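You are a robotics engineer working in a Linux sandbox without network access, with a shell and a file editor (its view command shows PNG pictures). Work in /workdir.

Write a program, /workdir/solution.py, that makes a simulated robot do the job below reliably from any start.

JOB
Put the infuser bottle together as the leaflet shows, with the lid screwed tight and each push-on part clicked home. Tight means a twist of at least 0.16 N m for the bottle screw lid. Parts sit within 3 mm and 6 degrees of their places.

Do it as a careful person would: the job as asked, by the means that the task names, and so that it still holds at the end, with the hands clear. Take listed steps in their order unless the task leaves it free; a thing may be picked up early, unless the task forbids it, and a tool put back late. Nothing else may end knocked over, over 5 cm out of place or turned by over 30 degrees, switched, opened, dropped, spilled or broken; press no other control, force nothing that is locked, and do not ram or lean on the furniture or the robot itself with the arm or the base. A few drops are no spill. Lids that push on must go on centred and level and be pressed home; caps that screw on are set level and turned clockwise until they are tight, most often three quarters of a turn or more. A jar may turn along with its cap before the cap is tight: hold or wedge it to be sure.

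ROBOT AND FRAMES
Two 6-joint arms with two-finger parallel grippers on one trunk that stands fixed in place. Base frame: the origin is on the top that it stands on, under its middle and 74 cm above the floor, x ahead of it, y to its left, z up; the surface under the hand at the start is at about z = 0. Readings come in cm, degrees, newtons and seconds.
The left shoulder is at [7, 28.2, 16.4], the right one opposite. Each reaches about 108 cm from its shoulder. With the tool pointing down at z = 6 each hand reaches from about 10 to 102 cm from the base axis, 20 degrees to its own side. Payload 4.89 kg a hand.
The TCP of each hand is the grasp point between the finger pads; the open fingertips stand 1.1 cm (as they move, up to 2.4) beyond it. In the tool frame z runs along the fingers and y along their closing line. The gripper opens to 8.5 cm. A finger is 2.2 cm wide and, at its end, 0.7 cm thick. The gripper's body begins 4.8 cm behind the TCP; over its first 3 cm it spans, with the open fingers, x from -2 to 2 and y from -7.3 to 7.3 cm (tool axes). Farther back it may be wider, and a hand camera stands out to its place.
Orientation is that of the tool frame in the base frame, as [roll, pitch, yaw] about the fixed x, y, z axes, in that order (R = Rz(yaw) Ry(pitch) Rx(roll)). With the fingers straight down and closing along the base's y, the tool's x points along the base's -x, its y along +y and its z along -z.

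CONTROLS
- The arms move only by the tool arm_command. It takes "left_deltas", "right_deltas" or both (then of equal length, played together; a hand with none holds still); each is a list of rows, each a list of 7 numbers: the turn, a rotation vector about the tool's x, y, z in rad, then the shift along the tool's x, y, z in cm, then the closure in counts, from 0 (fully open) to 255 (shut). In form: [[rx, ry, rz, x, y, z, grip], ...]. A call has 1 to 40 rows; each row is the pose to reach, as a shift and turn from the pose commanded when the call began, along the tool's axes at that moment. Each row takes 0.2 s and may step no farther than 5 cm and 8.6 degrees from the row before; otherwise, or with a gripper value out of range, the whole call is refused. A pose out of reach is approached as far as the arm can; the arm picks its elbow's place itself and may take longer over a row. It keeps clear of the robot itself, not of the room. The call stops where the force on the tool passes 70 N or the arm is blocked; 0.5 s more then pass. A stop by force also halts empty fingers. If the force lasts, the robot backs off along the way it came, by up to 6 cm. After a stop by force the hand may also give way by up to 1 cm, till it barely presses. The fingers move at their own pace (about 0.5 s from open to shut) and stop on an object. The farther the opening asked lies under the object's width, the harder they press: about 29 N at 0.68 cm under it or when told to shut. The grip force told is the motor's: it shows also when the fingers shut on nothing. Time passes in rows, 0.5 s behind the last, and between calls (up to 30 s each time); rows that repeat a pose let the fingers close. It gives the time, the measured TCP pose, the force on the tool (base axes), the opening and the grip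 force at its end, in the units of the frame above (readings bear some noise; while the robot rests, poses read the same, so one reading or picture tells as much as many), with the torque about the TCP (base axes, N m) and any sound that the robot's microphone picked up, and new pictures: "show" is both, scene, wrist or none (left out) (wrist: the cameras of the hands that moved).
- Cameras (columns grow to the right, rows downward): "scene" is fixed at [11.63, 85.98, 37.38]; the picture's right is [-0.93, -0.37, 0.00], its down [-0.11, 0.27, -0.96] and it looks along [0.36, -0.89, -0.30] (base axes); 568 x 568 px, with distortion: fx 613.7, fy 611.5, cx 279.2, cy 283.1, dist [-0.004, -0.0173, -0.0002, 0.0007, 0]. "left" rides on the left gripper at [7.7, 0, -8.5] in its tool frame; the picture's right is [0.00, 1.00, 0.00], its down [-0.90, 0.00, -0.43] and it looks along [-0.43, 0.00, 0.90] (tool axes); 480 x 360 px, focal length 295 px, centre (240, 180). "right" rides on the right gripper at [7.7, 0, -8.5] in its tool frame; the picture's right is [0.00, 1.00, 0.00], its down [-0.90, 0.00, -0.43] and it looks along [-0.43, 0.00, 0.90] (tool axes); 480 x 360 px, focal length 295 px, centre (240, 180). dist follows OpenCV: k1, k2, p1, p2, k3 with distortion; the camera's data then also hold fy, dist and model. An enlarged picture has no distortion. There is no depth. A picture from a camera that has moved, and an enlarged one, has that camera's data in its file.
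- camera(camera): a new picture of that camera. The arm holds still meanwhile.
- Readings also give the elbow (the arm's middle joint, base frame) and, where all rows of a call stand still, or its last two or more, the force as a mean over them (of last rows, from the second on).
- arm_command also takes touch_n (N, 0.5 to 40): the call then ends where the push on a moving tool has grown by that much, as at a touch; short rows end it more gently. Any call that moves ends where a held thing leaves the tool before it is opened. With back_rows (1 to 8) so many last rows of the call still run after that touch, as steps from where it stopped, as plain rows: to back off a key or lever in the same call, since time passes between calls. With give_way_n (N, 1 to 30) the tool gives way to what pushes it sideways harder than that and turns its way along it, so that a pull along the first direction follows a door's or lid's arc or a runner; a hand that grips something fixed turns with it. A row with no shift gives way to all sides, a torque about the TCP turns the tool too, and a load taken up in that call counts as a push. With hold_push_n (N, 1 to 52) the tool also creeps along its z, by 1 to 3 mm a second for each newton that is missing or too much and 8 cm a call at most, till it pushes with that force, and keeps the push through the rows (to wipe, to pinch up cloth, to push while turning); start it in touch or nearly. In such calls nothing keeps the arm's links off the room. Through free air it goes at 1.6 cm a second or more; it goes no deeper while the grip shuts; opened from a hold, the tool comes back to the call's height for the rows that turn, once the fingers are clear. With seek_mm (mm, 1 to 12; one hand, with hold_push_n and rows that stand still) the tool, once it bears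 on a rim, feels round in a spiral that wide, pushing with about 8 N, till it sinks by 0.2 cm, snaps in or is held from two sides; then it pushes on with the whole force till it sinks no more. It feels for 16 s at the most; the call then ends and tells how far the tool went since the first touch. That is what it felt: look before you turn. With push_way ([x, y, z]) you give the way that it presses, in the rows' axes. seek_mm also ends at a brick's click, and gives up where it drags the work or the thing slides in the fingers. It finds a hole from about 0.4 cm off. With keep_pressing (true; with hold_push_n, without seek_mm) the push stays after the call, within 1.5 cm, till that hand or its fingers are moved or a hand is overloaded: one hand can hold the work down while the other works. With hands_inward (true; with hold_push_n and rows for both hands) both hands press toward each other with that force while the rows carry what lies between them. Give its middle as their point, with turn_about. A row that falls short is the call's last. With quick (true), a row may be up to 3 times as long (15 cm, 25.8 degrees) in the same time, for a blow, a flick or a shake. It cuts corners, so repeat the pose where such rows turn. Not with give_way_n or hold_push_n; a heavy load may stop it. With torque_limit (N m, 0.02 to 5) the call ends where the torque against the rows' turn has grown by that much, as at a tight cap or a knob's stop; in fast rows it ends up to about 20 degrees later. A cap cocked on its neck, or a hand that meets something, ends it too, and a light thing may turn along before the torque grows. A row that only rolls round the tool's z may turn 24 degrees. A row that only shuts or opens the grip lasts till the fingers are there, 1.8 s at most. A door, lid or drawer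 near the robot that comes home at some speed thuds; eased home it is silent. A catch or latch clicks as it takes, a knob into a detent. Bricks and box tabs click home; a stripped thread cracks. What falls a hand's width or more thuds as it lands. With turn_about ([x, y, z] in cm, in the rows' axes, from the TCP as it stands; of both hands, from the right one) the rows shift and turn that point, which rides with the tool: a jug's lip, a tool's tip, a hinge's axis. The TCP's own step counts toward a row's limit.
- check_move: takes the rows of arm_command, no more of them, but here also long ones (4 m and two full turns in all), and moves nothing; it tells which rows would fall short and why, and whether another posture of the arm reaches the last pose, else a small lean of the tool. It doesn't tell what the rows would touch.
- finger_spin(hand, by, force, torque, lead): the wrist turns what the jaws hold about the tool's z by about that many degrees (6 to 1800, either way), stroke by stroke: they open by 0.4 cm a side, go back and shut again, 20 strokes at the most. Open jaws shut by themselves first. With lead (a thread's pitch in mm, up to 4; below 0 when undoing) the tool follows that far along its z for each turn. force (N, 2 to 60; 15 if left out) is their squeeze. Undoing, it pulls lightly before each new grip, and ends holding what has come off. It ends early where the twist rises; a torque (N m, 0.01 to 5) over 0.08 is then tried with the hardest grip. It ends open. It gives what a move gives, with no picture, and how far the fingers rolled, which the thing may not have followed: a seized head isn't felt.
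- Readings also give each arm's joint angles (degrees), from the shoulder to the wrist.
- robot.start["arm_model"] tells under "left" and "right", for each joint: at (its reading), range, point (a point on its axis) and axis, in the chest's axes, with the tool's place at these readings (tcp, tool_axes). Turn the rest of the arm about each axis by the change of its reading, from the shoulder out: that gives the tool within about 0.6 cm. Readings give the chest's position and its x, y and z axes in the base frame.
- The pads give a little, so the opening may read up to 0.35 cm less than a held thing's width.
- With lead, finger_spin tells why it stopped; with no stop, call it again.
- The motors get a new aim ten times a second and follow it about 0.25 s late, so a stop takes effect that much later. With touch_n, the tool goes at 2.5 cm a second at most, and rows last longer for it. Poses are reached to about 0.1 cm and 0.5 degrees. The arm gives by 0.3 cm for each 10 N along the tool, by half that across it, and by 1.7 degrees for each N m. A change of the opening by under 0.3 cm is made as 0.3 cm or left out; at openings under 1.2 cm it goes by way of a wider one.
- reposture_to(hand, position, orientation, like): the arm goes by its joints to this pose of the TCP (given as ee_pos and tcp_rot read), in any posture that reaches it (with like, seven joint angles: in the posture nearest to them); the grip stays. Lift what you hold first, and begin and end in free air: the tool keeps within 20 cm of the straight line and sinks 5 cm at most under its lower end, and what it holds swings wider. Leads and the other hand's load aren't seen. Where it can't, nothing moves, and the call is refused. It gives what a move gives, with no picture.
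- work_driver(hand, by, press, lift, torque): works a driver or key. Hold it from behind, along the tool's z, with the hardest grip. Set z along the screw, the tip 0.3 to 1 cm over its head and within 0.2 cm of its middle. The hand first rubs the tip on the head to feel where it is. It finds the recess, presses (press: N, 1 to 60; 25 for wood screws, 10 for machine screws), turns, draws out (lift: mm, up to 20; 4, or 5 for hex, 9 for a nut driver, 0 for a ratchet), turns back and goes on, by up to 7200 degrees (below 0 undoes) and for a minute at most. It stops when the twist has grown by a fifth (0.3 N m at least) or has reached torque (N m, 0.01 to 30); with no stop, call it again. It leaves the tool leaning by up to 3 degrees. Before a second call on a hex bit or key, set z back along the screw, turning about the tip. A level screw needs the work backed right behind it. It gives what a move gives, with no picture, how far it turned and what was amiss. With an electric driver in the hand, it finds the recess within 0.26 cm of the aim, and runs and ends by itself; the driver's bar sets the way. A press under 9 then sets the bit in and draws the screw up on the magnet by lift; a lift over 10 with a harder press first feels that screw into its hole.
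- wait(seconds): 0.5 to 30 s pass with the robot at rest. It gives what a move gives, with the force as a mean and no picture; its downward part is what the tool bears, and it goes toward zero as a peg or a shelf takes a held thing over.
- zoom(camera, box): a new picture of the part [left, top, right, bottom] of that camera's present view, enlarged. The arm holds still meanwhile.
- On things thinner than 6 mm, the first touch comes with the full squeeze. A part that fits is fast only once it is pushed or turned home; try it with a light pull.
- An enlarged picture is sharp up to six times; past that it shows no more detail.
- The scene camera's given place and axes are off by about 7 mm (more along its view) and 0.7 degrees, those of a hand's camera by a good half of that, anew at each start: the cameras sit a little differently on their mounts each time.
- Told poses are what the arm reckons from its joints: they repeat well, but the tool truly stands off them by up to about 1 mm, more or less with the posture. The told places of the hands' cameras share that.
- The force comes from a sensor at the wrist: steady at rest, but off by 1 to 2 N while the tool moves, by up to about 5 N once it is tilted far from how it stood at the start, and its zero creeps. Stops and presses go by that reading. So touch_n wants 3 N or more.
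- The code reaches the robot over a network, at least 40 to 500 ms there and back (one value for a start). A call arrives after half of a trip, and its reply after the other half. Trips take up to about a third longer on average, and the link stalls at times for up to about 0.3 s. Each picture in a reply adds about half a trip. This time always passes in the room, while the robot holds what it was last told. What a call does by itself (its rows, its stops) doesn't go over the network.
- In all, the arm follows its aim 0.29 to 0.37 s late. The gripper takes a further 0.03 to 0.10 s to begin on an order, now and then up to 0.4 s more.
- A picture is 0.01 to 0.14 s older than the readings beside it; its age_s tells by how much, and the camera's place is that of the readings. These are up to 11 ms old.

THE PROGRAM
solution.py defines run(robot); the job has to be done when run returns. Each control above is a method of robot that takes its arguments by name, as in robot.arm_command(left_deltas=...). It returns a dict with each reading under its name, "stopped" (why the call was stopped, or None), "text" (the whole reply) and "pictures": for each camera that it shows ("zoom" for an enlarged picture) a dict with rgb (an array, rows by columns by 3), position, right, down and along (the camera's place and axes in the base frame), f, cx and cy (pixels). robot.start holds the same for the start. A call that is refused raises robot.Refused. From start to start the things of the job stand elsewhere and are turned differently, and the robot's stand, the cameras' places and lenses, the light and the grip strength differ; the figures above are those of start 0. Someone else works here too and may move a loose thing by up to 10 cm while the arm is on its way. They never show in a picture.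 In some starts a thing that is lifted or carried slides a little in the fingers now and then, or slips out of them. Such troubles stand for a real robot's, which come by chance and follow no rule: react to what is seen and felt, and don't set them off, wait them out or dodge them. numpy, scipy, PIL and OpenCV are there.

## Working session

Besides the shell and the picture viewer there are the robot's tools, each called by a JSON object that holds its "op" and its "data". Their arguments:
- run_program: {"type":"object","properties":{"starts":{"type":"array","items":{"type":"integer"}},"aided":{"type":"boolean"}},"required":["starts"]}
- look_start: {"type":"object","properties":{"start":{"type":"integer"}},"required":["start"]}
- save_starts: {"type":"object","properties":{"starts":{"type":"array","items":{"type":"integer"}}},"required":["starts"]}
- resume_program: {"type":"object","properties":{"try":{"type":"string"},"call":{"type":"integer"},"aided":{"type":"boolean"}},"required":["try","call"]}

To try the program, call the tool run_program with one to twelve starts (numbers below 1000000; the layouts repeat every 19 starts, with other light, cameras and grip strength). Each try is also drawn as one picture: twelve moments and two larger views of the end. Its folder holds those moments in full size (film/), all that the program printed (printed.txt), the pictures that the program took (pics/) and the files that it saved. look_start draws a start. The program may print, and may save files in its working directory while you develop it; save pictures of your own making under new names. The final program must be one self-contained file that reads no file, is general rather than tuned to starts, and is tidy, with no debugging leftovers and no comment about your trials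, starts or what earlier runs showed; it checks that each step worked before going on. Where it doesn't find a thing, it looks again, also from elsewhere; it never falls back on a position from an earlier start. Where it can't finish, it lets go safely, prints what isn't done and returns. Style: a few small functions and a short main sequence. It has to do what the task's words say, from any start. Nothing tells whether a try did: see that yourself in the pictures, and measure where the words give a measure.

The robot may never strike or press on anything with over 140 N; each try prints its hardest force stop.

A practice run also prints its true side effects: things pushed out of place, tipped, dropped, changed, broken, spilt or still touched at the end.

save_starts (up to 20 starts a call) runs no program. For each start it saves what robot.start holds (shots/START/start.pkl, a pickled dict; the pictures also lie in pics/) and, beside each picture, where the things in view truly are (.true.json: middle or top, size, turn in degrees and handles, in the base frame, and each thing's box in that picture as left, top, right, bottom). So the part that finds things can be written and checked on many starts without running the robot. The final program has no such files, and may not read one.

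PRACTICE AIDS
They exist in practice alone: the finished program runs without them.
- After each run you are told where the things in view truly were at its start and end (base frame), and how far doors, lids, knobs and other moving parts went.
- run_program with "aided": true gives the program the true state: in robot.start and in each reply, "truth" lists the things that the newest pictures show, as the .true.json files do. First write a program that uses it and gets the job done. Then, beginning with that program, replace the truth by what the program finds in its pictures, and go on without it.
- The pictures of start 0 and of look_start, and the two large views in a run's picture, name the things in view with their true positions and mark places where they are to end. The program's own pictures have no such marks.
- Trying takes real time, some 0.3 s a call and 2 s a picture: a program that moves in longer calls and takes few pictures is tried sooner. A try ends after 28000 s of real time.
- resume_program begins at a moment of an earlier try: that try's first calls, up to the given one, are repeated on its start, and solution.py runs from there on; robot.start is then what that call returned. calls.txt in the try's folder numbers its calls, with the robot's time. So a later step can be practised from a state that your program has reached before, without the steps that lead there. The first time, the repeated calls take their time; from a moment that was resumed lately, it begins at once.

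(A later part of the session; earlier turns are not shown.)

```bash
cd /workdir; cat src/1_kit.py src/2_*.py
```

```text
"""Assembles the infuser bottle. Lengths are in cm, angles in degrees, forces in N."""
from collections import Counter
from itertools import islice, permutations, product

import cv2
import numpy as np
from scipy.ndimage import gaussian_filter1d
from scipy.optimize import least_squares
from scipy.spatial import ConvexHull
from scipy.spatial.distance import cdist
from scipy.spatial.transform import Rotation

UP = np.array([0.0, 0.0, 1.0])
BOARD_TOP = 0.9


class Trouble(Exception):
    """A step did not work out."""


def first(count, results):
    """The first so many results that are not empty."""
    return list(islice(filter(None, results), count))


def best_first(scored):
    return sorted(scored, key=lambda item: -item[0])


def unit(v):
    return v / np.linalg.norm(v, axis=-1, keepdims=True)


def turn(vector):
    return cv2.Rodrigues(np.array(vector, float))[0]


def rotation_vector(R):
    return Rotation.from_matrix(R).as_rotvec()


def angle(a, b):
    return np.degrees(np.arccos(np.clip(a @ b, -1, 1)))


def swing(a, b):
    """The shortest rotation that takes direction a to direction b."""
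    normal = np.cross(a, b) + [1e-9, 0, 0]
    return turn(unit(normal) * np.radians(angle(a, b)))


def heading(yaw, tilt=90.0):
    yaw, tilt = np.radians([yaw, tilt])
    return np.array([np.cos(yaw) * np.sin(tilt), np.sin(yaw) * np.sin(tilt), np.cos(tilt)])


def azimuth(v):
    return np.degrees(np.arctan2(v[1], v[0]))


def wrapped(degrees):
    return (degrees + 180) % 360 - 180


def pointing(yaw, lean=0.0):
    """Tool axes with the fingers down, then leaning toward the direction yaw. At no lean the camera is behind."""
    return Rotation.from_euler('ZY', [yaw, 180 - lean], degrees=True).as_matrix()


class Pose:
    """Where a round part is: its middle and the direction from its foot to its top."""

    def __init__(self, middle, axis=UP):
        self.middle, self.axis = np.array(middle, float), unit(np.array(axis, float))
        self.frame = swing(UP, self.axis)
        self.tilt = angle(UP, self.axis)

    def moved(self, R, shift):
        return Pose(R @ self.middle + shift, R @ self.axis)


class Part:
    """A solid of revolution, given by its cross-section as (radius, height) corners."""

    def __init__(self, name, colour, *corners):
        self.name, self.colour = name, colour
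        self.radius, self.height = np.max(corners, axis=0)
        self.section = np.array(corners, float) - [0, self.height / 2]
        self.size = np.hypot(self.radius, self.height / 2)
        self.solid = np.zeros((int(self.height * 50) + 4, int(self.radius * 50) + 3), np.uint8)
        cv2.fillPoly(self.solid, [np.int32(np.round(np.array(corners) * 50 + [0, 1]))], 1)
        self.solid = cv2.erode(self.solid, np.ones((3, 3)))
        self.sides = list(zip(self.section, np.roll(self.section, -1, axis=0)))
        self.grain = self.size / 24
        self.skin = np.vstack([circle(r, z, self.grain)[0] for a, b in self.sides
                               for r, z in np.linspace(a, b, int(np.linalg.norm(b - a) / self.grain) + 2)])
        rows, columns = np.nonzero(self.solid)
        balance = np.average(rows, weights=columns) / 50
        self.tipping = np.degrees(np.arctan2(self.section[:2, 0].max(), balance))
        self.rests = rests(self.section, [0, balance - self.height / 2])
        self.pose, self.yaw, self.decoys = None, 0.0, []

    def contains(self, points):
        local = (points - self.pose.middle) @ self.pose.frame
        r, z = np.hypot(local[..., 0], local[..., 1]), local[..., 2] + self.height / 2
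        rows, columns = self.solid.shape
        return self.solid[np.clip(z * 50 + 1.5, 0, rows - 1).astype(int),
                          np.minimum(r * 50 + 0.5, columns - 1).astype(int)] > 0

    def distance(self, points, pose=None):
        """How far the points are from the cylinder that encloses the part."""
        pose = pose or self.pose
        x, y, z = ((points - pose.middle) @ pose.frame).T
        return outside(np.hypot(x, y) - self.radius, np.abs(z) - self.height / 2)

    def girth(self, height):
        return np.nonzero(self.solid[int(height * 50) + 1])[0].max() / 25 + 0.04

    def surface(self, pose):
        return self.skin @ pose.frame.T + pose.middle

    def at(self, height, pose=None):
        """The point of its axis that lies so far from its foot."""
        pose = pose or self.pose
        return pose.middle + pose.axis * (height - self.height / 2)


def rests(section, balance):
    """How a part with this section and point of balance can lie on a flat top, as (tilt, height of its middle)."""
    outline = np.vstack([section, section * [-1, 1]])
    hull = ConvexHull(outline)
    return sorted((np.degrees(np.arccos(-nz)), -offset)
                  for (nr, nz, offset), (a, b) in zip(hull.equations, outline[hull.simplices])
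                  if nr > -1e-6 and min((balance - a) @ unit(b - a), (balance - b) @ unit(a - b)) > -0.11 * offset)


def circle(radius, z, spacing):
    """Points round the z axis, and their outward directions."""
    a = np.linspace(0, 2 * np.pi, int(2 * np.pi * radius / spacing) + 1, endpoint=False)
    outward = np.column_stack([np.cos(a), np.sin(a), 0 * a])
    return outward * radius + UP * z, outward


def outside(*gaps):
    """Distance from a box-like solid, given how far a point lies beyond each of its faces."""
    gaps = np.array(gaps)
    return np.linalg.norm(np.maximum(gaps, 0), axis=0) + np.minimum(gaps.max(axis=0), 0)


BOOT = Part('boot', 'purple', (0, 0), (2.9, 0), (2.98, .1), (2.98, 2.36), (2.78, 2.36), (2.62, 2.22), (2.62, .4),
            (0, .4))
BODY = Part('body', 'pink', (0, 0), (2.5, 0), (2.6, .1), (2.6, 12.72), (2.18, 12.72), (2.18, 15), (1.97, 15),
            (1.97, 12.5), (2.33, 12.5), (2.33, .4), (0, .4))
SLEEVE = Part('sleeve', 'green', (2.65, 0), (2.96, 0), (2.96, 4.96), (2.65, 4.96))
LOOP = Part('carry loop', 'purple', (2.29, 0), (2.8, 0), (2.8, .6), (2.39, .6), (2.29, .5))
BASKET = Part('basket', 'green', (0, 0), (1.7, 0), (1.8, .15), (1.8, 8.48), (2.2, 8.48), (2.2, 8.76), (1.83, 8.76),
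              (1.83, 9.7), (1.65, 9.7), (1.54, 9.58), (1.54, .43), (0, .43))
STICK = Part('ice stick', 'blue', (0, 0), (1, 0), (1.1, .15), (1.1, 7.68), (.88, 7.68), (.79, 7.6), (.79, 7.02),
             (0, 7.02))
STOPPER = Part('stopper', 'white', (0, 0), (.62, 0), (.73, .1), (.73, .56), (1.1, .56), (1.1, .79), (.6, .79),
               (.6, 1.88), (.5, 1.99), (0, 1.99))
STRAINER = Part('strainer', 'orange', (1.25, 0), (1.45, 0), (1.45, .56), (1.85, .56), (1.85, .76), (.5, .76),
                (.5, 1.61), (.4, 1.71), (0, 1.71), (0, .5), (1.25, .5))
RING = Part('seal ring', 'white', (1.89, 0), (2.22, 0), (2.22, .47), (1.97, .47), (1.89, .4))
LID = Part('lid', 'purple', (2.33, 0), (2.76, 0), (2.76, 4.69), (.7, 4.69), (.58, 4.58), (.58, 4.03), (1.92, 4.03),
           (1.92, 2.44), (2.33, 2.44))
SPOUT = Part('spout', 'white', (.34, 0), (.55, 0), (.55, .64), (1.15, .64), (1.15, .86), (.72, .86), (.72, 2.62),
             (.66, 2.69), (.34, 2.69))
CAP = Part('cap', 'green', (.75, 0), (1.15, 0), (1.15, 2.07), (.95, 2.28), (0, 2.28), (0, 1.8), (.75, 1.8))
PARTS = [BOOT, BODY, SLEEVE, LOOP, BASKET, STICK, STOPPER, STRAINER, RING, LID, SPOUT, CAP]
HANDLE = Part('handle', 'purple', (0, 0), (1.45, 0), (1.45, .8), (0, .8))


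def handle_pose():
    """Where the handle of the carry loop is."""
    return LOOP.pose.moved(np.eye(3), LOOP.pose.frame @ heading(LOOP.yaw) * 4.35)


# ---------------------------------------------------------------- seeing

HUES = {'green': (60, 150), 'blue': (185, 235), 'purple': (250, 300), 'orange': (5, 34), 'wood': (15, 50)}


class View:
    """A picture from a hand's camera, with the hand as it stood."""

    def __init__(self, arm, picture):
        self.arm, self.p, self.R, self.width = arm, arm.p, arm.R, arm.width
        self.f, self.centre = picture['f'], np.array([picture['cx'], picture['cy']]) - 0.5
        self.log = np.log(cv2.GaussianBlur(np.float32(picture['rgb']), (0, 0), 0.7) + 8)
        chroma = self.log - self.log[..., 1:2]
        grey = (np.abs(chroma).max(axis=2) < 0.25) & (self.log[..., 1] > 4.2)
        if grey.mean() > 0.1:
            self.log -= np.median(chroma[grey], axis=0)
        self.masks = {}

    @property
    def eye(self):
        return self.p + self.R @ self.arm.eye

    def project(self, points):
        local = (points - self.eye) @ self.R @ self.arm.lens
        return self.centre + self.f * local[..., :2] / np.maximum(local[..., 2:], 0.1)

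    def scale(self, point):
        """Pixels to the centimetre at that point."""
        return self.f / max((point - self.eye) @ self.R @ self.arm.lens[:, 2], 1)

    def ground(self, pixel, z):
        """The point at height z that the pixel shows."""
        ray = self.R @ self.arm.lens @ [*(pixel - self.centre), self.f]
        return self.eye + ray * (z - self.eye[2]) / min(ray[2], -1e-3)

    def shows(self, points):
        """Which points lie within the picture and not behind the fingers."""
        pixels = self.project(points)
        within = ((pixels > 1) & (pixels < np.array(self.log.shape[1::-1]) - 2)).all(axis=1)
        local = (points - self.p) @ self.R
        ray = self.arm.eye - local
        share = (np.linspace(-1.2, 1.2, 7)[:, None] - local[:, 0]) / (ray[:, 0] + 1e-9)
        _, y, z = (local + share[..., None] * ray).T
        back, out = fingertip(self.width) - z, np.abs(y) - self.width / 2
        finger = (back > -0.08) & (out > -0.08) & (out < np.interp(back, [0.3, 0.6, 3, 5], [0.8, 1.5, 1.6, 4]))
        return within & ~(((finger | (z < -4.5) & (np.abs(y) < 7)) & (share.T > 0) & (share.T < 1)).any(axis=1))

    def hides(self, points, part):
        """Which points lie behind the part; if it is held, it has moved with the hand since."""
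        eye = self.eye
        if part is self.arm.load:
            points, eye = ((x - self.p) @ self.R @ self.arm.R.T + self.arm.p for x in (points, eye))
        return hidden(points, eye, part)

    def mask(self, colour):
        """The pixels that have this colour."""
        if colour not in self.masks:
            red, green, blue = cv2.split(self.log)
            hue, strength, _ = cv2.split(cv2.cvtColor(np.exp(self.log) / 255, cv2.COLOR_RGB2HSV))
            if colour == 'pink':
                found = ((red + blue) / 2 - green > 0.045) & (strength < 0.4) & (green > 3.9)
            elif colour == 'grey':
                found = (strength < 0.2) & (green > 3.7)
            elif colour == 'white':
                small = cv2.resize(np.uint8(self.log * 40), None, fx=60 / self.f, fy=60 / self.f)
                around = cv2.resize(cv2.medianBlur(small, 13), green.shape[::-1]) / 40
                found = (strength < 0.25) & (blue - around[..., 2] > 0.14)
            else:
                low, high = HUES[colour]
                found = (hue > low) & (hue < high) & (strength > (0.68 if colour == 'orange' else 0.3))
            self.masks[colour] = np.float32(found)
        return self.masks[colour]


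def fingertip(width):
    """How far the fingertips stand beyond the TCP at this opening."""
    return np.sqrt(5.715 ** 2 - (width / 2 - 0.6) ** 2) - 3.265


def sample(image, pixels):
    return cv2.remap(image, np.float32(pixels), None, cv2.INTER_LINEAR, borderMode=cv2.BORDER_REPLICATE)


def hidden(points, eye, part):
    """Which points the part hides from the eye."""
    rays = unit(eye - points)
    nearest = ((part.pose.middle - points) * rays).sum(axis=1)
    miss = np.linalg.norm(points + rays * nearest[:, None] - part.pose.middle, axis=1)
    result = (miss < part.size) & (nearest > -part.size)
    steps = np.maximum(nearest[result, None] + np.arange(-part.size, part.size, 0.1), 0.05)
    result[result] = part.contains(points[result, None] + rays[result, None] * steps[..., None]).any(axis=1)
    return result


def edges(part, view):
    """Points on the edges and outlines of the part that the view shows, their directions and weights."""
    eye = (view.eye - part.pose.middle) @ part.pose.frame
    normals = unit(np.array([[b[1] - a[1], a[0] - b[0]] for a, b in part.sides]))
    pieces = []
    for (a, b), normal, before in zip(part.sides, normals, np.roll(normals, 1, axis=0)):
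        if a[0] > 0:
            points, outward = circle(*a, part.grain)
            facing = sum(((outward * n[0] + UP * n[1]) * (eye - points)).sum(axis=1) > 0 for n in (normal, before))
            pieces.append((points, np.cross(UP, outward), np.array([0, 1, 0.4])[facing]))
        cosine = (normal @ a - normal[1] * eye[2]) / max(normal[0] * np.hypot(*eye[:2]), 1e-6)
        if normal[0] > 0.1 and abs(cosine) < 1:
            line = np.linspace(a, b, int(np.linalg.norm(b - a) / part.grain) + 3)[1:-1]
            for side in (-1, 1):
                outward = heading(azimuth(eye) + side * np.degrees(np.arccos(cosine)))
                plane = np.array([outward, UP])
                pieces.append((line @ plane, np.tile(unit(b - a) @ plane, (len(line), 1)), np.ones(len(line))))
    points, tangents, weights = (np.concatenate(column) for column in zip(*pieces))
    points, tangents = points @ part.pose.frame.T + part.pose.middle, tangents @ part.pose.frame.T
    keep = (weights > 0) & view.shows(points)
    for other in PARTS:
        if other.pose and (other is part or other is not BODY):
            keep[keep] = ~view.hides(points[keep], other)
    return points[keep], tangents[keep], weights[keep]


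def evidence(part, view, reach):
    """Across each expected edge: how much the picture looks like one, and how a pose change moves it."""
    points, tangents, weights = edges(part, view)
    if len(points) < 20:
        return None
    scale = view.scale(part.pose.middle)
    pixels = view.project(points)
    along = unit(view.project(points + 0.01 * tangents) - pixels)
    across = along[:, ::-1] * [-1, 1]
    gradient = np.stack([((view.project(points + 0.01 * e) - pixels) * across).sum(axis=1) * 100 / scale
                         for e in np.eye(3)], axis=1)
    motion = np.hstack([gradient, np.cross(points - part.pose.middle, gradient)])
    step = reach / 30 * scale
    spots = pixels[:, None] + across[:, None] * np.arange(-30, 31)[:, None] * step
    blur = max(0.8, step)
    image, offset = cv2.GaussianBlur(view.log, (0, 0), blur), across[:, None] * blur * 1.5
    contrast = np.linalg.norm(sample(image, spots + offset) - sample(image, spots - offset), axis=2)
    strength = contrast ** 2 / (contrast ** 2 + (0.085 if part is BODY else 0.12) ** 2)
    peaks = contrast >= cv2.dilate(contrast, np.ones((1, 2 * int(blur / step) + 1)))
    if part.colour != 'pink':
        mask = view.mask('grey' if part.colour == 'white' else part.colour)
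        strength *= np.maximum(sample(mask, spots + offset * 1.5), sample(mask, spots - offset * 1.5))
    return strength * peaks, motion, weights / weights.sum(), np.full(len(points), 1 / scale)


def fit(part, views, doubt):
    """Moves the part's pose onto the edges in the views and returns the share of them that is found.

    The rows of doubt are the shifts and turns (rad) by which the pose may be off.
    """
    doubt = np.array(doubt, float)
    start, change = part.pose, np.zeros(len(doubt))
    spread = np.linalg.norm(doubt * np.repeat([1, part.size], 3), axis=1).max()
    draws = np.random.default_rng(0).normal(size=(900, len(doubt)))
    draws[0] = 0
    for share in (1, 0.5, 0.2, 0.08, 0):
        reach = max(2.5 * spread * share, 0.25)
        tables = [table for table in (evidence(part, view, reach) for view in views) if table]
        if not tables:
            part.pose = start
            return 0.0
        peaks, motion, weights, pixel = (np.concatenate(column) for column in zip(*tables))
        motion, offsets = motion @ doubt.T, np.linspace(-reach, reach, 61)
        step = np.zeros(len(doubt))
        if spread * share > 0.03:
            near = cv2.GaussianBlur(peaks, (15, 1), 2.5)[::3]
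            columns = np.clip(draws * share @ motion[::3].T / reach * 30 + 30.5, 0, 60).astype(int)
            votes = np.minimum(near[np.arange(len(near)), columns], 0.16) @ weights[::3]
            step = draws[np.argmax(votes * (1 - 0.01 * ((change + draws * share) ** 2).sum(axis=1)))] * share
        for width in np.geomspace(reach / 8, reach / 16, 6):
            width = np.maximum(width, 0.8 * pixel)[:, None]
            match = peaks * np.exp(-0.5 * ((offsets - (motion @ step)[:, None]) / width) ** 2)
            found = match.max(axis=1)
            target = match @ offsets / (match.sum(axis=1) + 1e-9)
            weighted = motion.T * weights * found * 10 / width[:, 0] ** 2
            step = np.linalg.solve(weighted @ motion + np.eye(len(doubt)), weighted @ target - change)
        change += step
        part.pose = Pose(start.middle + change @ doubt[:, :3], turn(change @ doubt[:, 3:]) @ start.axis)
    return found @ weights / len(tables)


def refit(part, views, *doubts, rise=0.0):
    """Fits the part once for each doubt, each time from so much higher, and keeps the best, earlier ones first."""
    start, results = part.pose, []
    for rank, doubt in enumerate(doubts):
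        part.pose = start.moved(np.eye(3), UP * rise * rank)
        score = fit(part, views, doubt)
        results.append((score * 0.83 ** rank, score, part.pose))
    _, score, part.pose = best_first(results)[0]
    return score


def loosely(side, height, tilt):
    """Doubt about a pose: to the sides, in height and in its direction."""
    return np.diag([side, side, height, *np.radians([tilt] * 3)])


def fit_mount(arm, views):
    """Finds how the camera sits on the hand from views of the boot on the board; tells whether they agree."""
    guess, sightings = BOOT.pose, []
    for view in views:
        BOOT.pose = guess
        if fit(BOOT, [view], loosely(0.5, 0.5, 0)) > 0.3:
            sightings.append((view, (BOOT.pose.middle - view.eye) @ view.R @ arm.lens))

    def misses(x):
        middle, result = np.array([*x[6:], BOARD_TOP + BOOT.height / 2]), [x[:3] / 0.4, x[3:6] / 0.01]
        for view, seen in sightings:
            miss = ((middle - view.p) @ view.R - arm.eye - x[:3]) @ arm.lens @ turn(x[3:6]) - seen
            result.append((miss - 0.75 * unit(seen) * (miss @ unit(seen))) / 0.025)
        return np.concatenate(result)

    best = least_squares(misses, [0] * 6 + [*guess.middle[:2]], loss='soft_l1', x_scale='jac')
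    BOOT.pose = Pose([*best.x[6:], BOARD_TOP + BOOT.height / 2])
    arm.eye, arm.lens = arm.eye + best.x[:3], arm.lens @ turn(best.x[3:6])
    return len(sightings) >= 4 and np.abs(best.fun).max() < 5
```

```bash
cd /workdir; cat src/3_*.py src/4_*.py src/5_*.py
```

```text
def likeness(part, pose, view, reach):
    """How well the part's colour fills its outline and stops there, at the best place within reach of the pose."""
    cell = view.scale(pose.middle) * part.grain * 1.1
    centre, half, margin = view.project(pose.middle), 32, int(reach / part.grain / 1.1)
    dots = np.round((view.project(part.surface(pose)) - centre) / cell).astype(int)
    shape = np.zeros((2 * half + 1, 2 * half + 1), np.float32)
    shape[tuple(np.clip(dots + half, 0, 2 * half).T[::-1])] = 1
    rim = cv2.dilate(shape, np.ones((2 * max(2, int(0.3 / part.grain)) + 1,) * 2)) - shape
    steps = np.arange(-half - margin, half + margin + 1) * cell
    patch = cv2.remap(view.mask(part.colour), *np.float32(np.meshgrid(steps + centre[0], steps + centre[1])),
                      cv2.INTER_LINEAR)
    scores = cv2.matchTemplate(patch, shape / shape.sum() - rim / rim.sum(), cv2.TM_CCORR)
    _, score, _, spot = cv2.minMaxLoc(scores)
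    return score, Pose(view.ground(centre + (np.array(spot) - margin) * cell, pose.middle[2]), pose.axis)


def guesses(part, views, rests, top):
    """Resting poses in which the part would explain a patch of its colour, the likeliest first."""
    found = []
    for view in views:
        _, _, stats, centres = cv2.connectedComponentsWithStats(np.uint8(view.mask(part.colour)))
        for (*_, width, height, area), centre in zip(stats[1:], centres[1:]):
            spot = view.ground(centre, BOARD_TOP + rests[0][1])
            scale = view.scale(spot)
            extent = max(width, height) / scale
            if area / scale ** 2 < 0.5 * part.radius * part.height or not part.size < extent < 6 * part.size + 8:
                continue
            if not top.could_hold(spot):
                continue
            for tilt, rise in rests:
                middle, reach = view.ground(centre, top.height(spot) + rise), 0.5 + max(extent / 2 - part.radius, 0)
                yaws = range(0, 360, 15 if part.size > 4 else 30) if 1 < tilt < 179 else [0]
                found += best_first(likeness(part, Pose(middle, heading(yaw, tilt)), view, reach) for yaw in yaws)[:4]
    distinct = []
    for score, pose in best_first(found):
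        near = [other for other in distinct if np.linalg.norm(pose.middle - other.middle) < 1]
        if score > 0.3 and len(near) < 5 and all(angle(pose.axis, other.axis) > 25 for other in near):
            distinct.append(pose)
    return distinct


def sightings(part, views, rests, top, close):
    """Poses in which the close or wide views may show the part, with scores."""
    found, before = [], part.pose
    for guess in guesses(part, views, rests, top)[:10]:
        part.pose = guess
        showing = [view for view in views if view.shows(part.surface(guess)[::99]).mean() > 0.8]
        if showing:
            score = fit(part, showing, loosely(0.4, 0.4, 7 if close or 1 < guess.tilt < 179 else 3))
            score *= np.mean([likeness(part, part.pose, view, 0.3)[0] for view in showing])
            if part in (LID, CAP) and guess.tilt > 179:
                score *= 1.3  # the hollow adds faint edges, which lower the share that is found
            found.append((score / (1 + ((part.pose.middle[2] - guess.middle[2]) / 0.8) ** 4), part.pose))
    part.pose = before
    return found


def neck_first(pose, views):
    """The body's pose, turned end for end if the fine lines of its thread show at the other end."""
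    neck = np.array([circle(2.2, z, 0.3)[0] for z in np.arange(5.3, 7.1, 0.1)]) @ pose.frame.T
    views = [view for view in views if view.shows(np.array([BODY.at(1, pose), BODY.at(14, pose)])).all()]
    here, there = (sum(np.median(np.abs(np.diff(sample(view.log[..., 1], view.project(pose.middle + end)), axis=0)))
                       for view in views) for end in (neck, -neck))
    return Pose(pose.middle, -pose.axis) if there > 1.2 * here else pose


def handle_direction(views):
    """The direction in which the carry loop's handle stands out."""
    bend = np.radians(np.arange(-90, 91, 15))
    centres = np.array([(x, 0, 0.1) for x in (3.1, 3.4, 3.7, 4) * 2 + (4.35,) * len(bend)])
    outward = np.array([(0, 1, 0)] * 4 + [(0, -1, 0)] * 4 + [(np.cos(a), np.sin(a), 0) for a in bend])
    shape = np.vstack([centres + outward * radius for radius in (0.95, 1.25, 0.65, 1.55)])
    signs = np.repeat([1, 1, -1, -1], len(centres))
    yaws = np.arange(-180, 180, 0.5)
    points = np.vstack([shape @ (LOOP.pose.frame @ turn(UP * a)).T for a in np.radians(yaws)]) + LOOP.pose.middle
    votes = np.zeros(len(yaws))
    for view in views:
        purple = sample(view.mask('purple'), view.project(points).reshape(len(yaws), -1, 2))
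        votes += (purple - 0.5) * view.shows(points).reshape(purple.shape) @ signs
    return yaws[np.argmax(gaussian_filter1d(votes, 3, mode='wrap'))]


def coverage(views, points, colour):
    """For each point of a grid, the share of the views that show it in which it has this colour."""
    shown = np.array([view.shows(points.reshape(-1, 3)).reshape(points.shape[:2]) for view in views])
    found = np.array([sample(view.mask(colour), view.project(points)) for view in views])
    return (shown * found).sum(axis=0) / np.maximum(shown.sum(axis=0), 1)


class Worktop:
    """The board, the low fittings on it, and the leaflet, tumblers and wall round it."""

    def __init__(self, views):
        x, y = np.meshgrid(np.arange(6, 62, 0.25), np.arange(-60, 60, 0.25), indexing='ij')
        points = np.dstack([x, y, np.full(x.shape, BOARD_TOP)])
        wood = coverage(views, points, 'wood')
        board = cv2.boxFilter(coverage(views, points, 'grey') - wood, -1, (305, 121), borderType=cv2.BORDER_CONSTANT)
        self.centre = points.reshape(-1, 3)[np.argmax(board), :2]
        self.fittings = points[(wood > 0.45) & (self.beyond(points).T < -1)]
        across = points[:1] * [0, 1, 0] + [self.centre[0] + 20.5, 0, 4.3]
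        page = coverage(views, across, 'grey') - coverage(views, across, 'wood')
        self.leaflet = y[0, np.argmax(cv2.boxFilter(page, -1, (169, 1), borderType=cv2.BORDER_CONSTANT))]

    def beyond(self, points):
        """How far the points lie outside the board's outline."""
        return outside(*(np.abs(points[..., :2] - self.centre) - [15, 38]).T)

    def height(self, point):
        return BOARD_TOP if self.beyond(point) < 0 else 0.0

    def distance(self, points):
        """How far the points are above the top, and how far from the leaflet, the tumblers and the wall."""
        ahead, aside, z = points[:, 0] - self.centre[0], np.abs(points[:, 1] - self.centre[1]), points[:, 2]
        leaflet = outside((17.6 - ahead) * 0.83 + z * 0.56, np.abs(points[:, 1] - self.leaflet) - 22.5, z - 26.5)
        tumblers = outside(17 - ahead, 42 - aside, z - 9.5)
        below = np.minimum(z, outside(self.beyond(points), z - BOARD_TOP))
        return below, np.min([leaflet, tumblers, 37 - ahead], axis=0)

    def could_hold(self, point):
        ahead, aside = point[0] - self.centre[0], abs(point[1] - self.centre[1])
        beside_leaflet = abs(point[1] - self.leaflet) > 21 and aside < 43
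        return point[0] > 0 and ahead < 36 and aside < 65 and (ahead < 17.6 or beside_leaflet)


# ---------------------------------------------------------------- moving

JOINTS = [0, 1, 3, 4, 5, 6]
WRIST = 24
LEFT_THE_TOOL = 'the held thing left the tool'


def hand_balls(width):
    """Balls (x, y, z, radius) in the tool's frame that make up the hand at this opening."""
    tip, half = fingertip(width), width / 2
    side = [(x, half + 0.35, tip - 0.35, 0.35) for x in (-0.75, 0, 0.75)]
    side += [(x, half + 0.65, tip - back, 0.75) for x in (-0.4, 0.4) for back in (1.3, 2.3, 3.3)]
    side += [(0, half + 1.2, tip - 4.3, 1.4), (0, half + 2.3, tip - 5.2, 1.4), (0, 1.8, -7, 2),
             (0, 4.2 + half / 2, -5.4 - half / 5, 1.5), (0, 5.2 + half / 5, -6.4 - half / 2, 1.6),
             (7.75, 1.1, -10.15, 2.3), (5, 0, -11.5, 2), (-4.1, 0.8, -10.3, 2.1)]
    stem = [(0, 0, -9, 3.9), (0, 0, -12, 3.9), (0, 0, -15, 4.5), (0, 0, -19, 4.8), (0, 0, -WRIST, 6)]
    return np.vstack([side, np.multiply(side, [1, -1, 1, 1]), stem])


class Arm:
    """An arm with its gripper and camera, and the part that it holds."""

    def __init__(self, robot, side):
        start, model = robot.start, robot.start['arm_model'][side]
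        chest, origin = np.array(start['chest axes']), start['chest position']
        self.robot, self.side, self.sign = robot, side, 1 if side == 'left' else -1
        self.zero, self.limits, points, axes = (np.array(model[k])[JOINTS] for k in ('at', 'range', 'point', 'axis'))
        self.points, self.axes = points @ chest + origin, unit(axes @ chest)
        self.tcp, self.tool = model['tcp'] @ chest + origin, (model['tool_axes'] @ chest).T
        self.limits[[2, 4], 0], self.limits[2, 1] = 10, 160
        self.load, self.held, self.loose, self.steadying, self.clicks = None, None, 8.5, False, 0
        self.home = np.array([44, 42 * self.sign, 30])
        self.parked = self.balls(self.inverse(self.home, pointing(0)), 8.5)
        self.read(start)
        camera = start['pictures'][side]
        self.opening, self.f, self.eye = self.width, camera['f'], (camera['position'] - self.p) @ self.R
        self.lens = self.R.T @ np.column_stack([camera[key] for key in ('right', 'down', 'along')])

    def read(self, reply):
        self.p, self.joints, self.width, self.moment = (
            np.array(reply[f'{self.side}_{key}']) for key in ('ee_pos', 'joint angles', 'width', 'moment'))
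        self.R = Rotation.from_euler('xyz', reply[f'{self.side}_tcp_rot'], degrees=True).as_matrix()
        self.joints, self.stopped = self.joints[JOINTS], reply['stopped']
        self.roll = -self.sign * self.joints[5]
        self.clicks += 'snap' in str(reply.get('heard'))
        if self.load:
            self.load.pose = self.held.moved(self.R, self.p)

    def hold(self, part):
        """Notes that the part, where it is now, moves with the hand."""
        self.load, self.held = part, part.pose.moved(self.R.T, -self.p @ self.R)

    def lose_load(self):
        part, self.load = self.load, None
        part.pose = None
        raise Trouble(f'the {part.name} slipped out of the fingers')

    def forward(self, joints):
        """The tool's pose, and the joints' points and axes, at these joint angles."""
        R, shift, points, axes = np.eye(3), np.zeros(3), [], []
        for point, axis, change in zip(self.points, self.axes, np.radians(joints - self.zero)):
            points.append(R @ point + shift)
            axes.append(R @ axis)
            R = R @ turn(axis * change)
            shift = points[-1] - R @ point
        return R @ self.tcp + shift, R @ self.tool, np.array(points), np.array(axes)

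    def inverse(self, p, R, spare=4):
        """The joint angles for this pose of the tool, so far from their limits, or None."""
        wrist = (p - WRIST * R[:, 2] - self.points[0])[:2]
        swivel = -self.sign * azimuth(wrist) - np.degrees(np.arcsin(min(13.3 / np.linalg.norm(wrist), 1)))
        joints = np.array([swivel, 0, 100, 100, 90, 0])
        for _ in range(30):
            now, axes_now, points, axes = self.forward(joints)
            error = np.r_[(p - now) / 30, rotation_vector(R @ axes_now.T)]
            if np.abs(error).max() < 1e-3:
                joints[5] = wrapped(joints[5])
                within = (joints > self.limits[:, 0] + spare) & (joints < self.limits[:, 1] - spare)
                return joints if within.all() and abs(joints[0] - swivel) < 25 else None
            jacobian = np.hstack([np.cross(axes, now - points) / 30, axes])
            change = np.linalg.solve(jacobian @ jacobian.T + 1e-4 * np.eye(6), jacobian @ error)
            joints += np.degrees(change) * min(1, 0.6 / np.abs(change).max())
        return None

    def through(self, stops):
        """Joint angles a row apart that lead through the stops; none if a stop is out of reach."""
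        if any(joints is None for joints in stops):
            return []
        path = []
        for a, b in zip(stops, stops[1:]):
            places = [self.forward(joints)[0] for joints in np.linspace(a, b, 9)]
            turned = np.linalg.norm((b - a) @ self.forward((a + b) / 2)[3])
            rows = max(2 * np.linalg.norm(np.diff(places, axis=0), axis=1).max(), turned / 6, *np.abs(b - a) / 6)
            path += [*np.linspace(a, b, int(rows + 0.9) + 1)[1:], b] if rows > 0.1 else []
        return path or stops[-1:]

    def hand(self, p, R, width):
        """The balls of the hand and the points of its load, with the tool in this pose."""
        balls = hand_balls(width)
        if self.load:
            balls = np.vstack([balls, np.pad(self.load.surface(self.held)[::37], ((0, 0), (0, 1)))])
        return np.column_stack([balls[:, :3] @ R.T + p, balls[:, 3]])

    def balls(self, joints, width):
        """The balls of the hand, its load and the arm's links at these joint angles."""
        p, R, points, _ = self.forward(joints)
        bends = [points[0] - 8 * UP, *points[:2], points[2] + points[1] - points[0], *points[2:5], p - WRIST * R[:, 2]]
        links = np.vstack([np.linspace(a, b, int(np.linalg.norm(b - a) / 5) + 2) for a, b in zip(bends, bends[1:])])
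        return np.vstack([self.hand(p, R, width), np.pad(links, ((0, 0), (0, 1)), constant_values=5.5)])

    def rows(self, poses):
        grip = int(np.clip(round(255 * (1 - self.opening / 8.5)), 0, 255))
        rows, last = [], np.zeros(3)
        for p, R in poses:
            short = rotation_vector(self.R.T @ R)
            last = min(short, short - 2 * np.pi * unit(short + 1e-9), key=lambda v: np.linalg.norm(v - last))
            rows.append([*last.tolist(), *((p - self.p) @ self.R).tolist(), grip])
        return {f'{self.side}_deltas': rows}

    def allows(self, poses):
        """Whether the robot can take the tool through these poses."""
        reply = self.robot.check_move(**self.rows(poses[::-1][::len(poses) // 20 + 1][::-1]))
        return not reply.get(f'{self.side} hand would fall short')

    def follow(self, poses, **options):
        """Takes the tool through the poses; tells why, if it was stopped on the way."""
        for start in range(0, len(poses), 40):
            try:
                self.read(self.robot.arm_command(**self.rows(poses[start:start + 40]), **options))
            except self.robot.Refused as refusal:
                raise Trouble(f'a move of the {self.side} arm was refused: {refusal}')
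            pinched = abs(self.width - self.opening) > 0.12 or self.load is RING and self.opening > 1
            if self.load and (not pinched or LEFT_THE_TOOL in str(self.stopped)):
                self.lose_load()
            if self.stopped:
                break
        return self.stopped

    def line(self, p, R, step=3.0):
        shift, rotation = p - self.p, rotation_vector(R @ self.R.T)
        count = int(max(np.linalg.norm(shift) / step, np.degrees(np.linalg.norm(rotation)) / 7)) + 1
        return [(self.p + shift * k, turn(rotation * k) @ self.R) for k in np.linspace(0, 1, count + 1)[1:]]

    def go(self, p, R):
        """Moves straight to the pose and settles exactly there; if it can't, it goes back."""
        start = self.p, self.R
        for _ in range(3):
            stopped = self.follow(self.line(p, R) + [(p, R)])
            if stopped and LEFT_THE_TOOL not in stopped or np.linalg.norm(self.p - p) < 0.04:
                break
        if np.linalg.norm(self.p - p) > 0.5:
            self.follow(self.line(*start))
            raise Trouble(f'the {self.side} arm was held up: {stopped or "it fell short"}')

    def feel(self, p, step, force=4):
        """Moves toward the point until the tool touches something; tells by how much it fell short."""
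        self.follow(self.line(p, self.R, step), touch_n=force)
        return np.linalg.norm(p - self.p)

    def back_off(self, distance):
        self.go(self.p - self.R[:, 2] * distance, self.R)

    def lift(self, distance):
        self.go(self.p + UP * distance, self.R)

    def stay(self, rows, **options):
        self.follow([(self.p, self.R)] * rows, **options)

    def grip(self, *openings):
        for self.opening in openings:
            self.stay(3)

    def view(self, point=None, size=0.0):
        """A picture from this hand's camera: all of it, or enlarged to show so much round the point."""
        centre, half = np.array([240, 180]), 180
        if size:
            seen = ((point - self.p) @ self.R - self.eye) @ self.lens
            half = np.clip(self.f * size / max(seen[2], 1), 30, 180)
            centre = centre + self.f * seen[:2] / max(seen[2], 1)
        size = np.array([half * 8 / 3, half * 2])
        corner = np.clip(centre - size / 2, 0, [480, 360] - size)
        reply = self.robot.zoom(camera=self.side, box=[int(v) for v in (*corner, *corner + size)])
        return View(self, reply['pictures']['zoom'])


class Bench:
    """Both arms, what stands round them, and the parts that are on the bottle so far."""

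    def __init__(self, robot):
        self.arms, self.top, self.bottle = [Arm(robot, 'left'), Arm(robot, 'right')], None, [BOOT]
        self.random, self.caution = np.random.default_rng(0), 0.5

    def other(self, arm):
        return self.arms[arm is self.arms[0]]

    def nearer(self, point):
        """The arm on the point's side, with the other one out of its way."""
        arm = self.arms[int(point[1] < 0)]
        self.park(self.other(arm))
        return arm

    def gaps(self, arm, joints, width, touch=(), alone=False):
        """How far the arm at these joint angles is from each thing; alone, with the other arm parked.

        The fingers may touch the given parts, and their tips and the load may come close to the top.
        """
        balls, other = arm.balls(joints, width), self.other(arm)
        points, radii, shoulder = balls[:, :3], balls[:, 3], arm.forward(joints)[2][1]
        others = other.parked if alone else other.balls(other.joints, other.width)
        gaps = [(cdist(points, others[:, :3]) - others[:, 3]).min(axis=1),
                np.linalg.norm(points - shoulder, axis=1) - 8.5 + 99 * (radii >= 2)]
        gaps += [part.distance(points) + 99 * (part in touch) * (radii < 1.6)
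                 for part in PARTS if part.pose and part is not arm.load]
        if LOOP.pose and LOOP is not arm.load:
            gaps.append(HANDLE.distance(points, handle_pose()))
        if self.top:
            below, around = self.top.distance(points)
            gaps += [around - self.caution, radii + (below - radii) * np.where(radii < 1, 10, 1)]
        return (gaps - radii).min(axis=1)

    def clearance(self, arm, joints, *args, **options):
        return -np.inf if joints is None else self.gaps(arm, joints, *args, **options).min()

    def route(self, arm, p, R):
        """Poses that lead to this one, well clear of all that isn't close to the start or the end; or None."""
        def gaps(joints):
            return np.minimum(self.gaps(arm, joints, arm.width), self.gaps(arm, joints, arm.opening))

        last = arm.inverse(p, R, 2)
        if last is None:
            return None
        at_ends, width = np.minimum(gaps(arm.joints), gaps(last)), max(arm.width, arm.opening)
        heights = (0, 12, 17, 22, 27, 33)[int(np.linalg.norm(p - arm.p) > 12):]
        for margin, retreat, height in product((2.3, 1.3), (0, 7), heights):
            ends = [(q - S[:, 2] * retreat, S) for q, S in ((arm.p, arm.R), (p, R))]
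            raised = [(q + UP * max(0, height - (arm.hand(q, S, width) @ [0, 0, 1, -1]).min()), S) for q, S in ends]
            stops = [arm.inverse(*pose, -1) for pose in (ends[0], *raised, ends[1])]
            path = arm.through([arm.joints, *stops, last])
            if path and all((gaps(joints) > np.minimum(margin, at_ends - 0.25)).all() for joints in path):
                poses = [arm.forward(joints)[:2] for joints in path[:-2]] + [(p, R)] * 2
                return poses if arm.allows(poses) else None
        return None

    def travel(self, arm, p, R):
        """Takes the tool to the pose if there is a clear way; tells whether there was."""
        poses = self.route(arm, p, R)
        if poses and arm.follow(poses):
            self.caution += 1.5
            raise Trouble(f'the {arm.side} arm was held up: {arm.stopped}')
        return poses is not None

    def park(self, arm):
        """Takes the arm to its own side; if it is hemmed in, by way of steps to where there is more room."""
        places = arm.home + np.array([[0, 0, 0], [-4, -6 * arm.sign, 4], [2, 6 * arm.sign, 8]])
        for _ in range(4):
            if np.linalg.norm(arm.p - arm.home) < 2 or any(self.travel(arm, p, pointing(0)) for p in places):
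                return
            steps = arm.p + self.random.uniform([-12, -12, 0], [12, 12, 16], (60, 3))
            roomiest = best_first((self.clearance(arm, arm.inverse(p, arm.R), arm.width), p) for p in steps)
            for _, p in roomiest[:15]:
                if self.travel(arm, p, arm.R):
                    break
        raise Trouble(f'the {arm.side} arm has no clear way back')

    def view_from(self, arm, p, R, point, size):
        """A view of the point with the tool in this pose; None if it can't go there."""
        if self.clearance(arm, arm.inverse(p, R), arm.opening) > 1.5 and self.travel(arm, p, R):
            return arm.view(point, size)
        return None

    def look(self, arm, point, R, direction, distance, size=0.0):
        """A view of the point from so far, along a direction in the tool's frame; None if the hand can't go there."""
        p = point - R @ (unit(np.array(direction, float)) * distance + arm.eye)
        return self.view_from(arm, p, R, point, size)

    def look_round(self, arm, part, p, R, count):
        """So many views of the part from beside this pose of the tool, and one from the pose, where the tool stays."""
        tall = part.pose.tilt < 25 and part.height > 4 * part.radius
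        subject = (part.at(part.height - 1), part.radius + 1.8) if tall else (part.pose.middle, part.size + 1)
        shifts = ([-6, 0, -2], [-2, 6, -2], [-2, -6, -2], [3, 0, -5])
        views = first(count, (self.view_from(arm, p + R @ shift, R, *subject) for shift in shifts))
        if not self.travel(arm, p, R):
            raise Trouble(f'the {arm.side} arm has no clear way to the {part.name}')
        return views + [arm.view(*subject)]

    def survey(self, stations):
        """Wide views from both hands, at stations (x, y toward the hand's side, lean)."""
        views = []
        for arm in self.arms:
            self.park(self.other(arm))
            arm.grip(8.5)
            views += [arm.view() for x, y, lean in stations
                      if self.travel(arm, np.array([x, y * arm.sign, 33]), pointing(0, lean))]
        self.park(arm)
        return views

    def calibrate(self, arm):
        """Finds how the arm's camera sits from views of the boot; tells whether that worked."""
        before = arm.eye, arm.lens, BOOT.pose
        self.park(self.other(arm))
        views = [self.look(arm, BOOT.pose.middle, pointing(yaw * arm.sign), [-back, side, 1], distance, 4.5)
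                 for yaw, back, side, distance in ((-100, .2, .35, 22), (-100, .6, -.35, 36), (0, .2, 0, 38),
                                                   (0, .6, 0, 24), (50, .2, -.35, 22), (50, .6, .25, 25))]
        agreed = [fit_mount(arm, [view for view in views if view]) for _ in range(3)][-1]
        if not agreed:
            arm.eye, arm.lens, BOOT.pose = before
        return agreed
```

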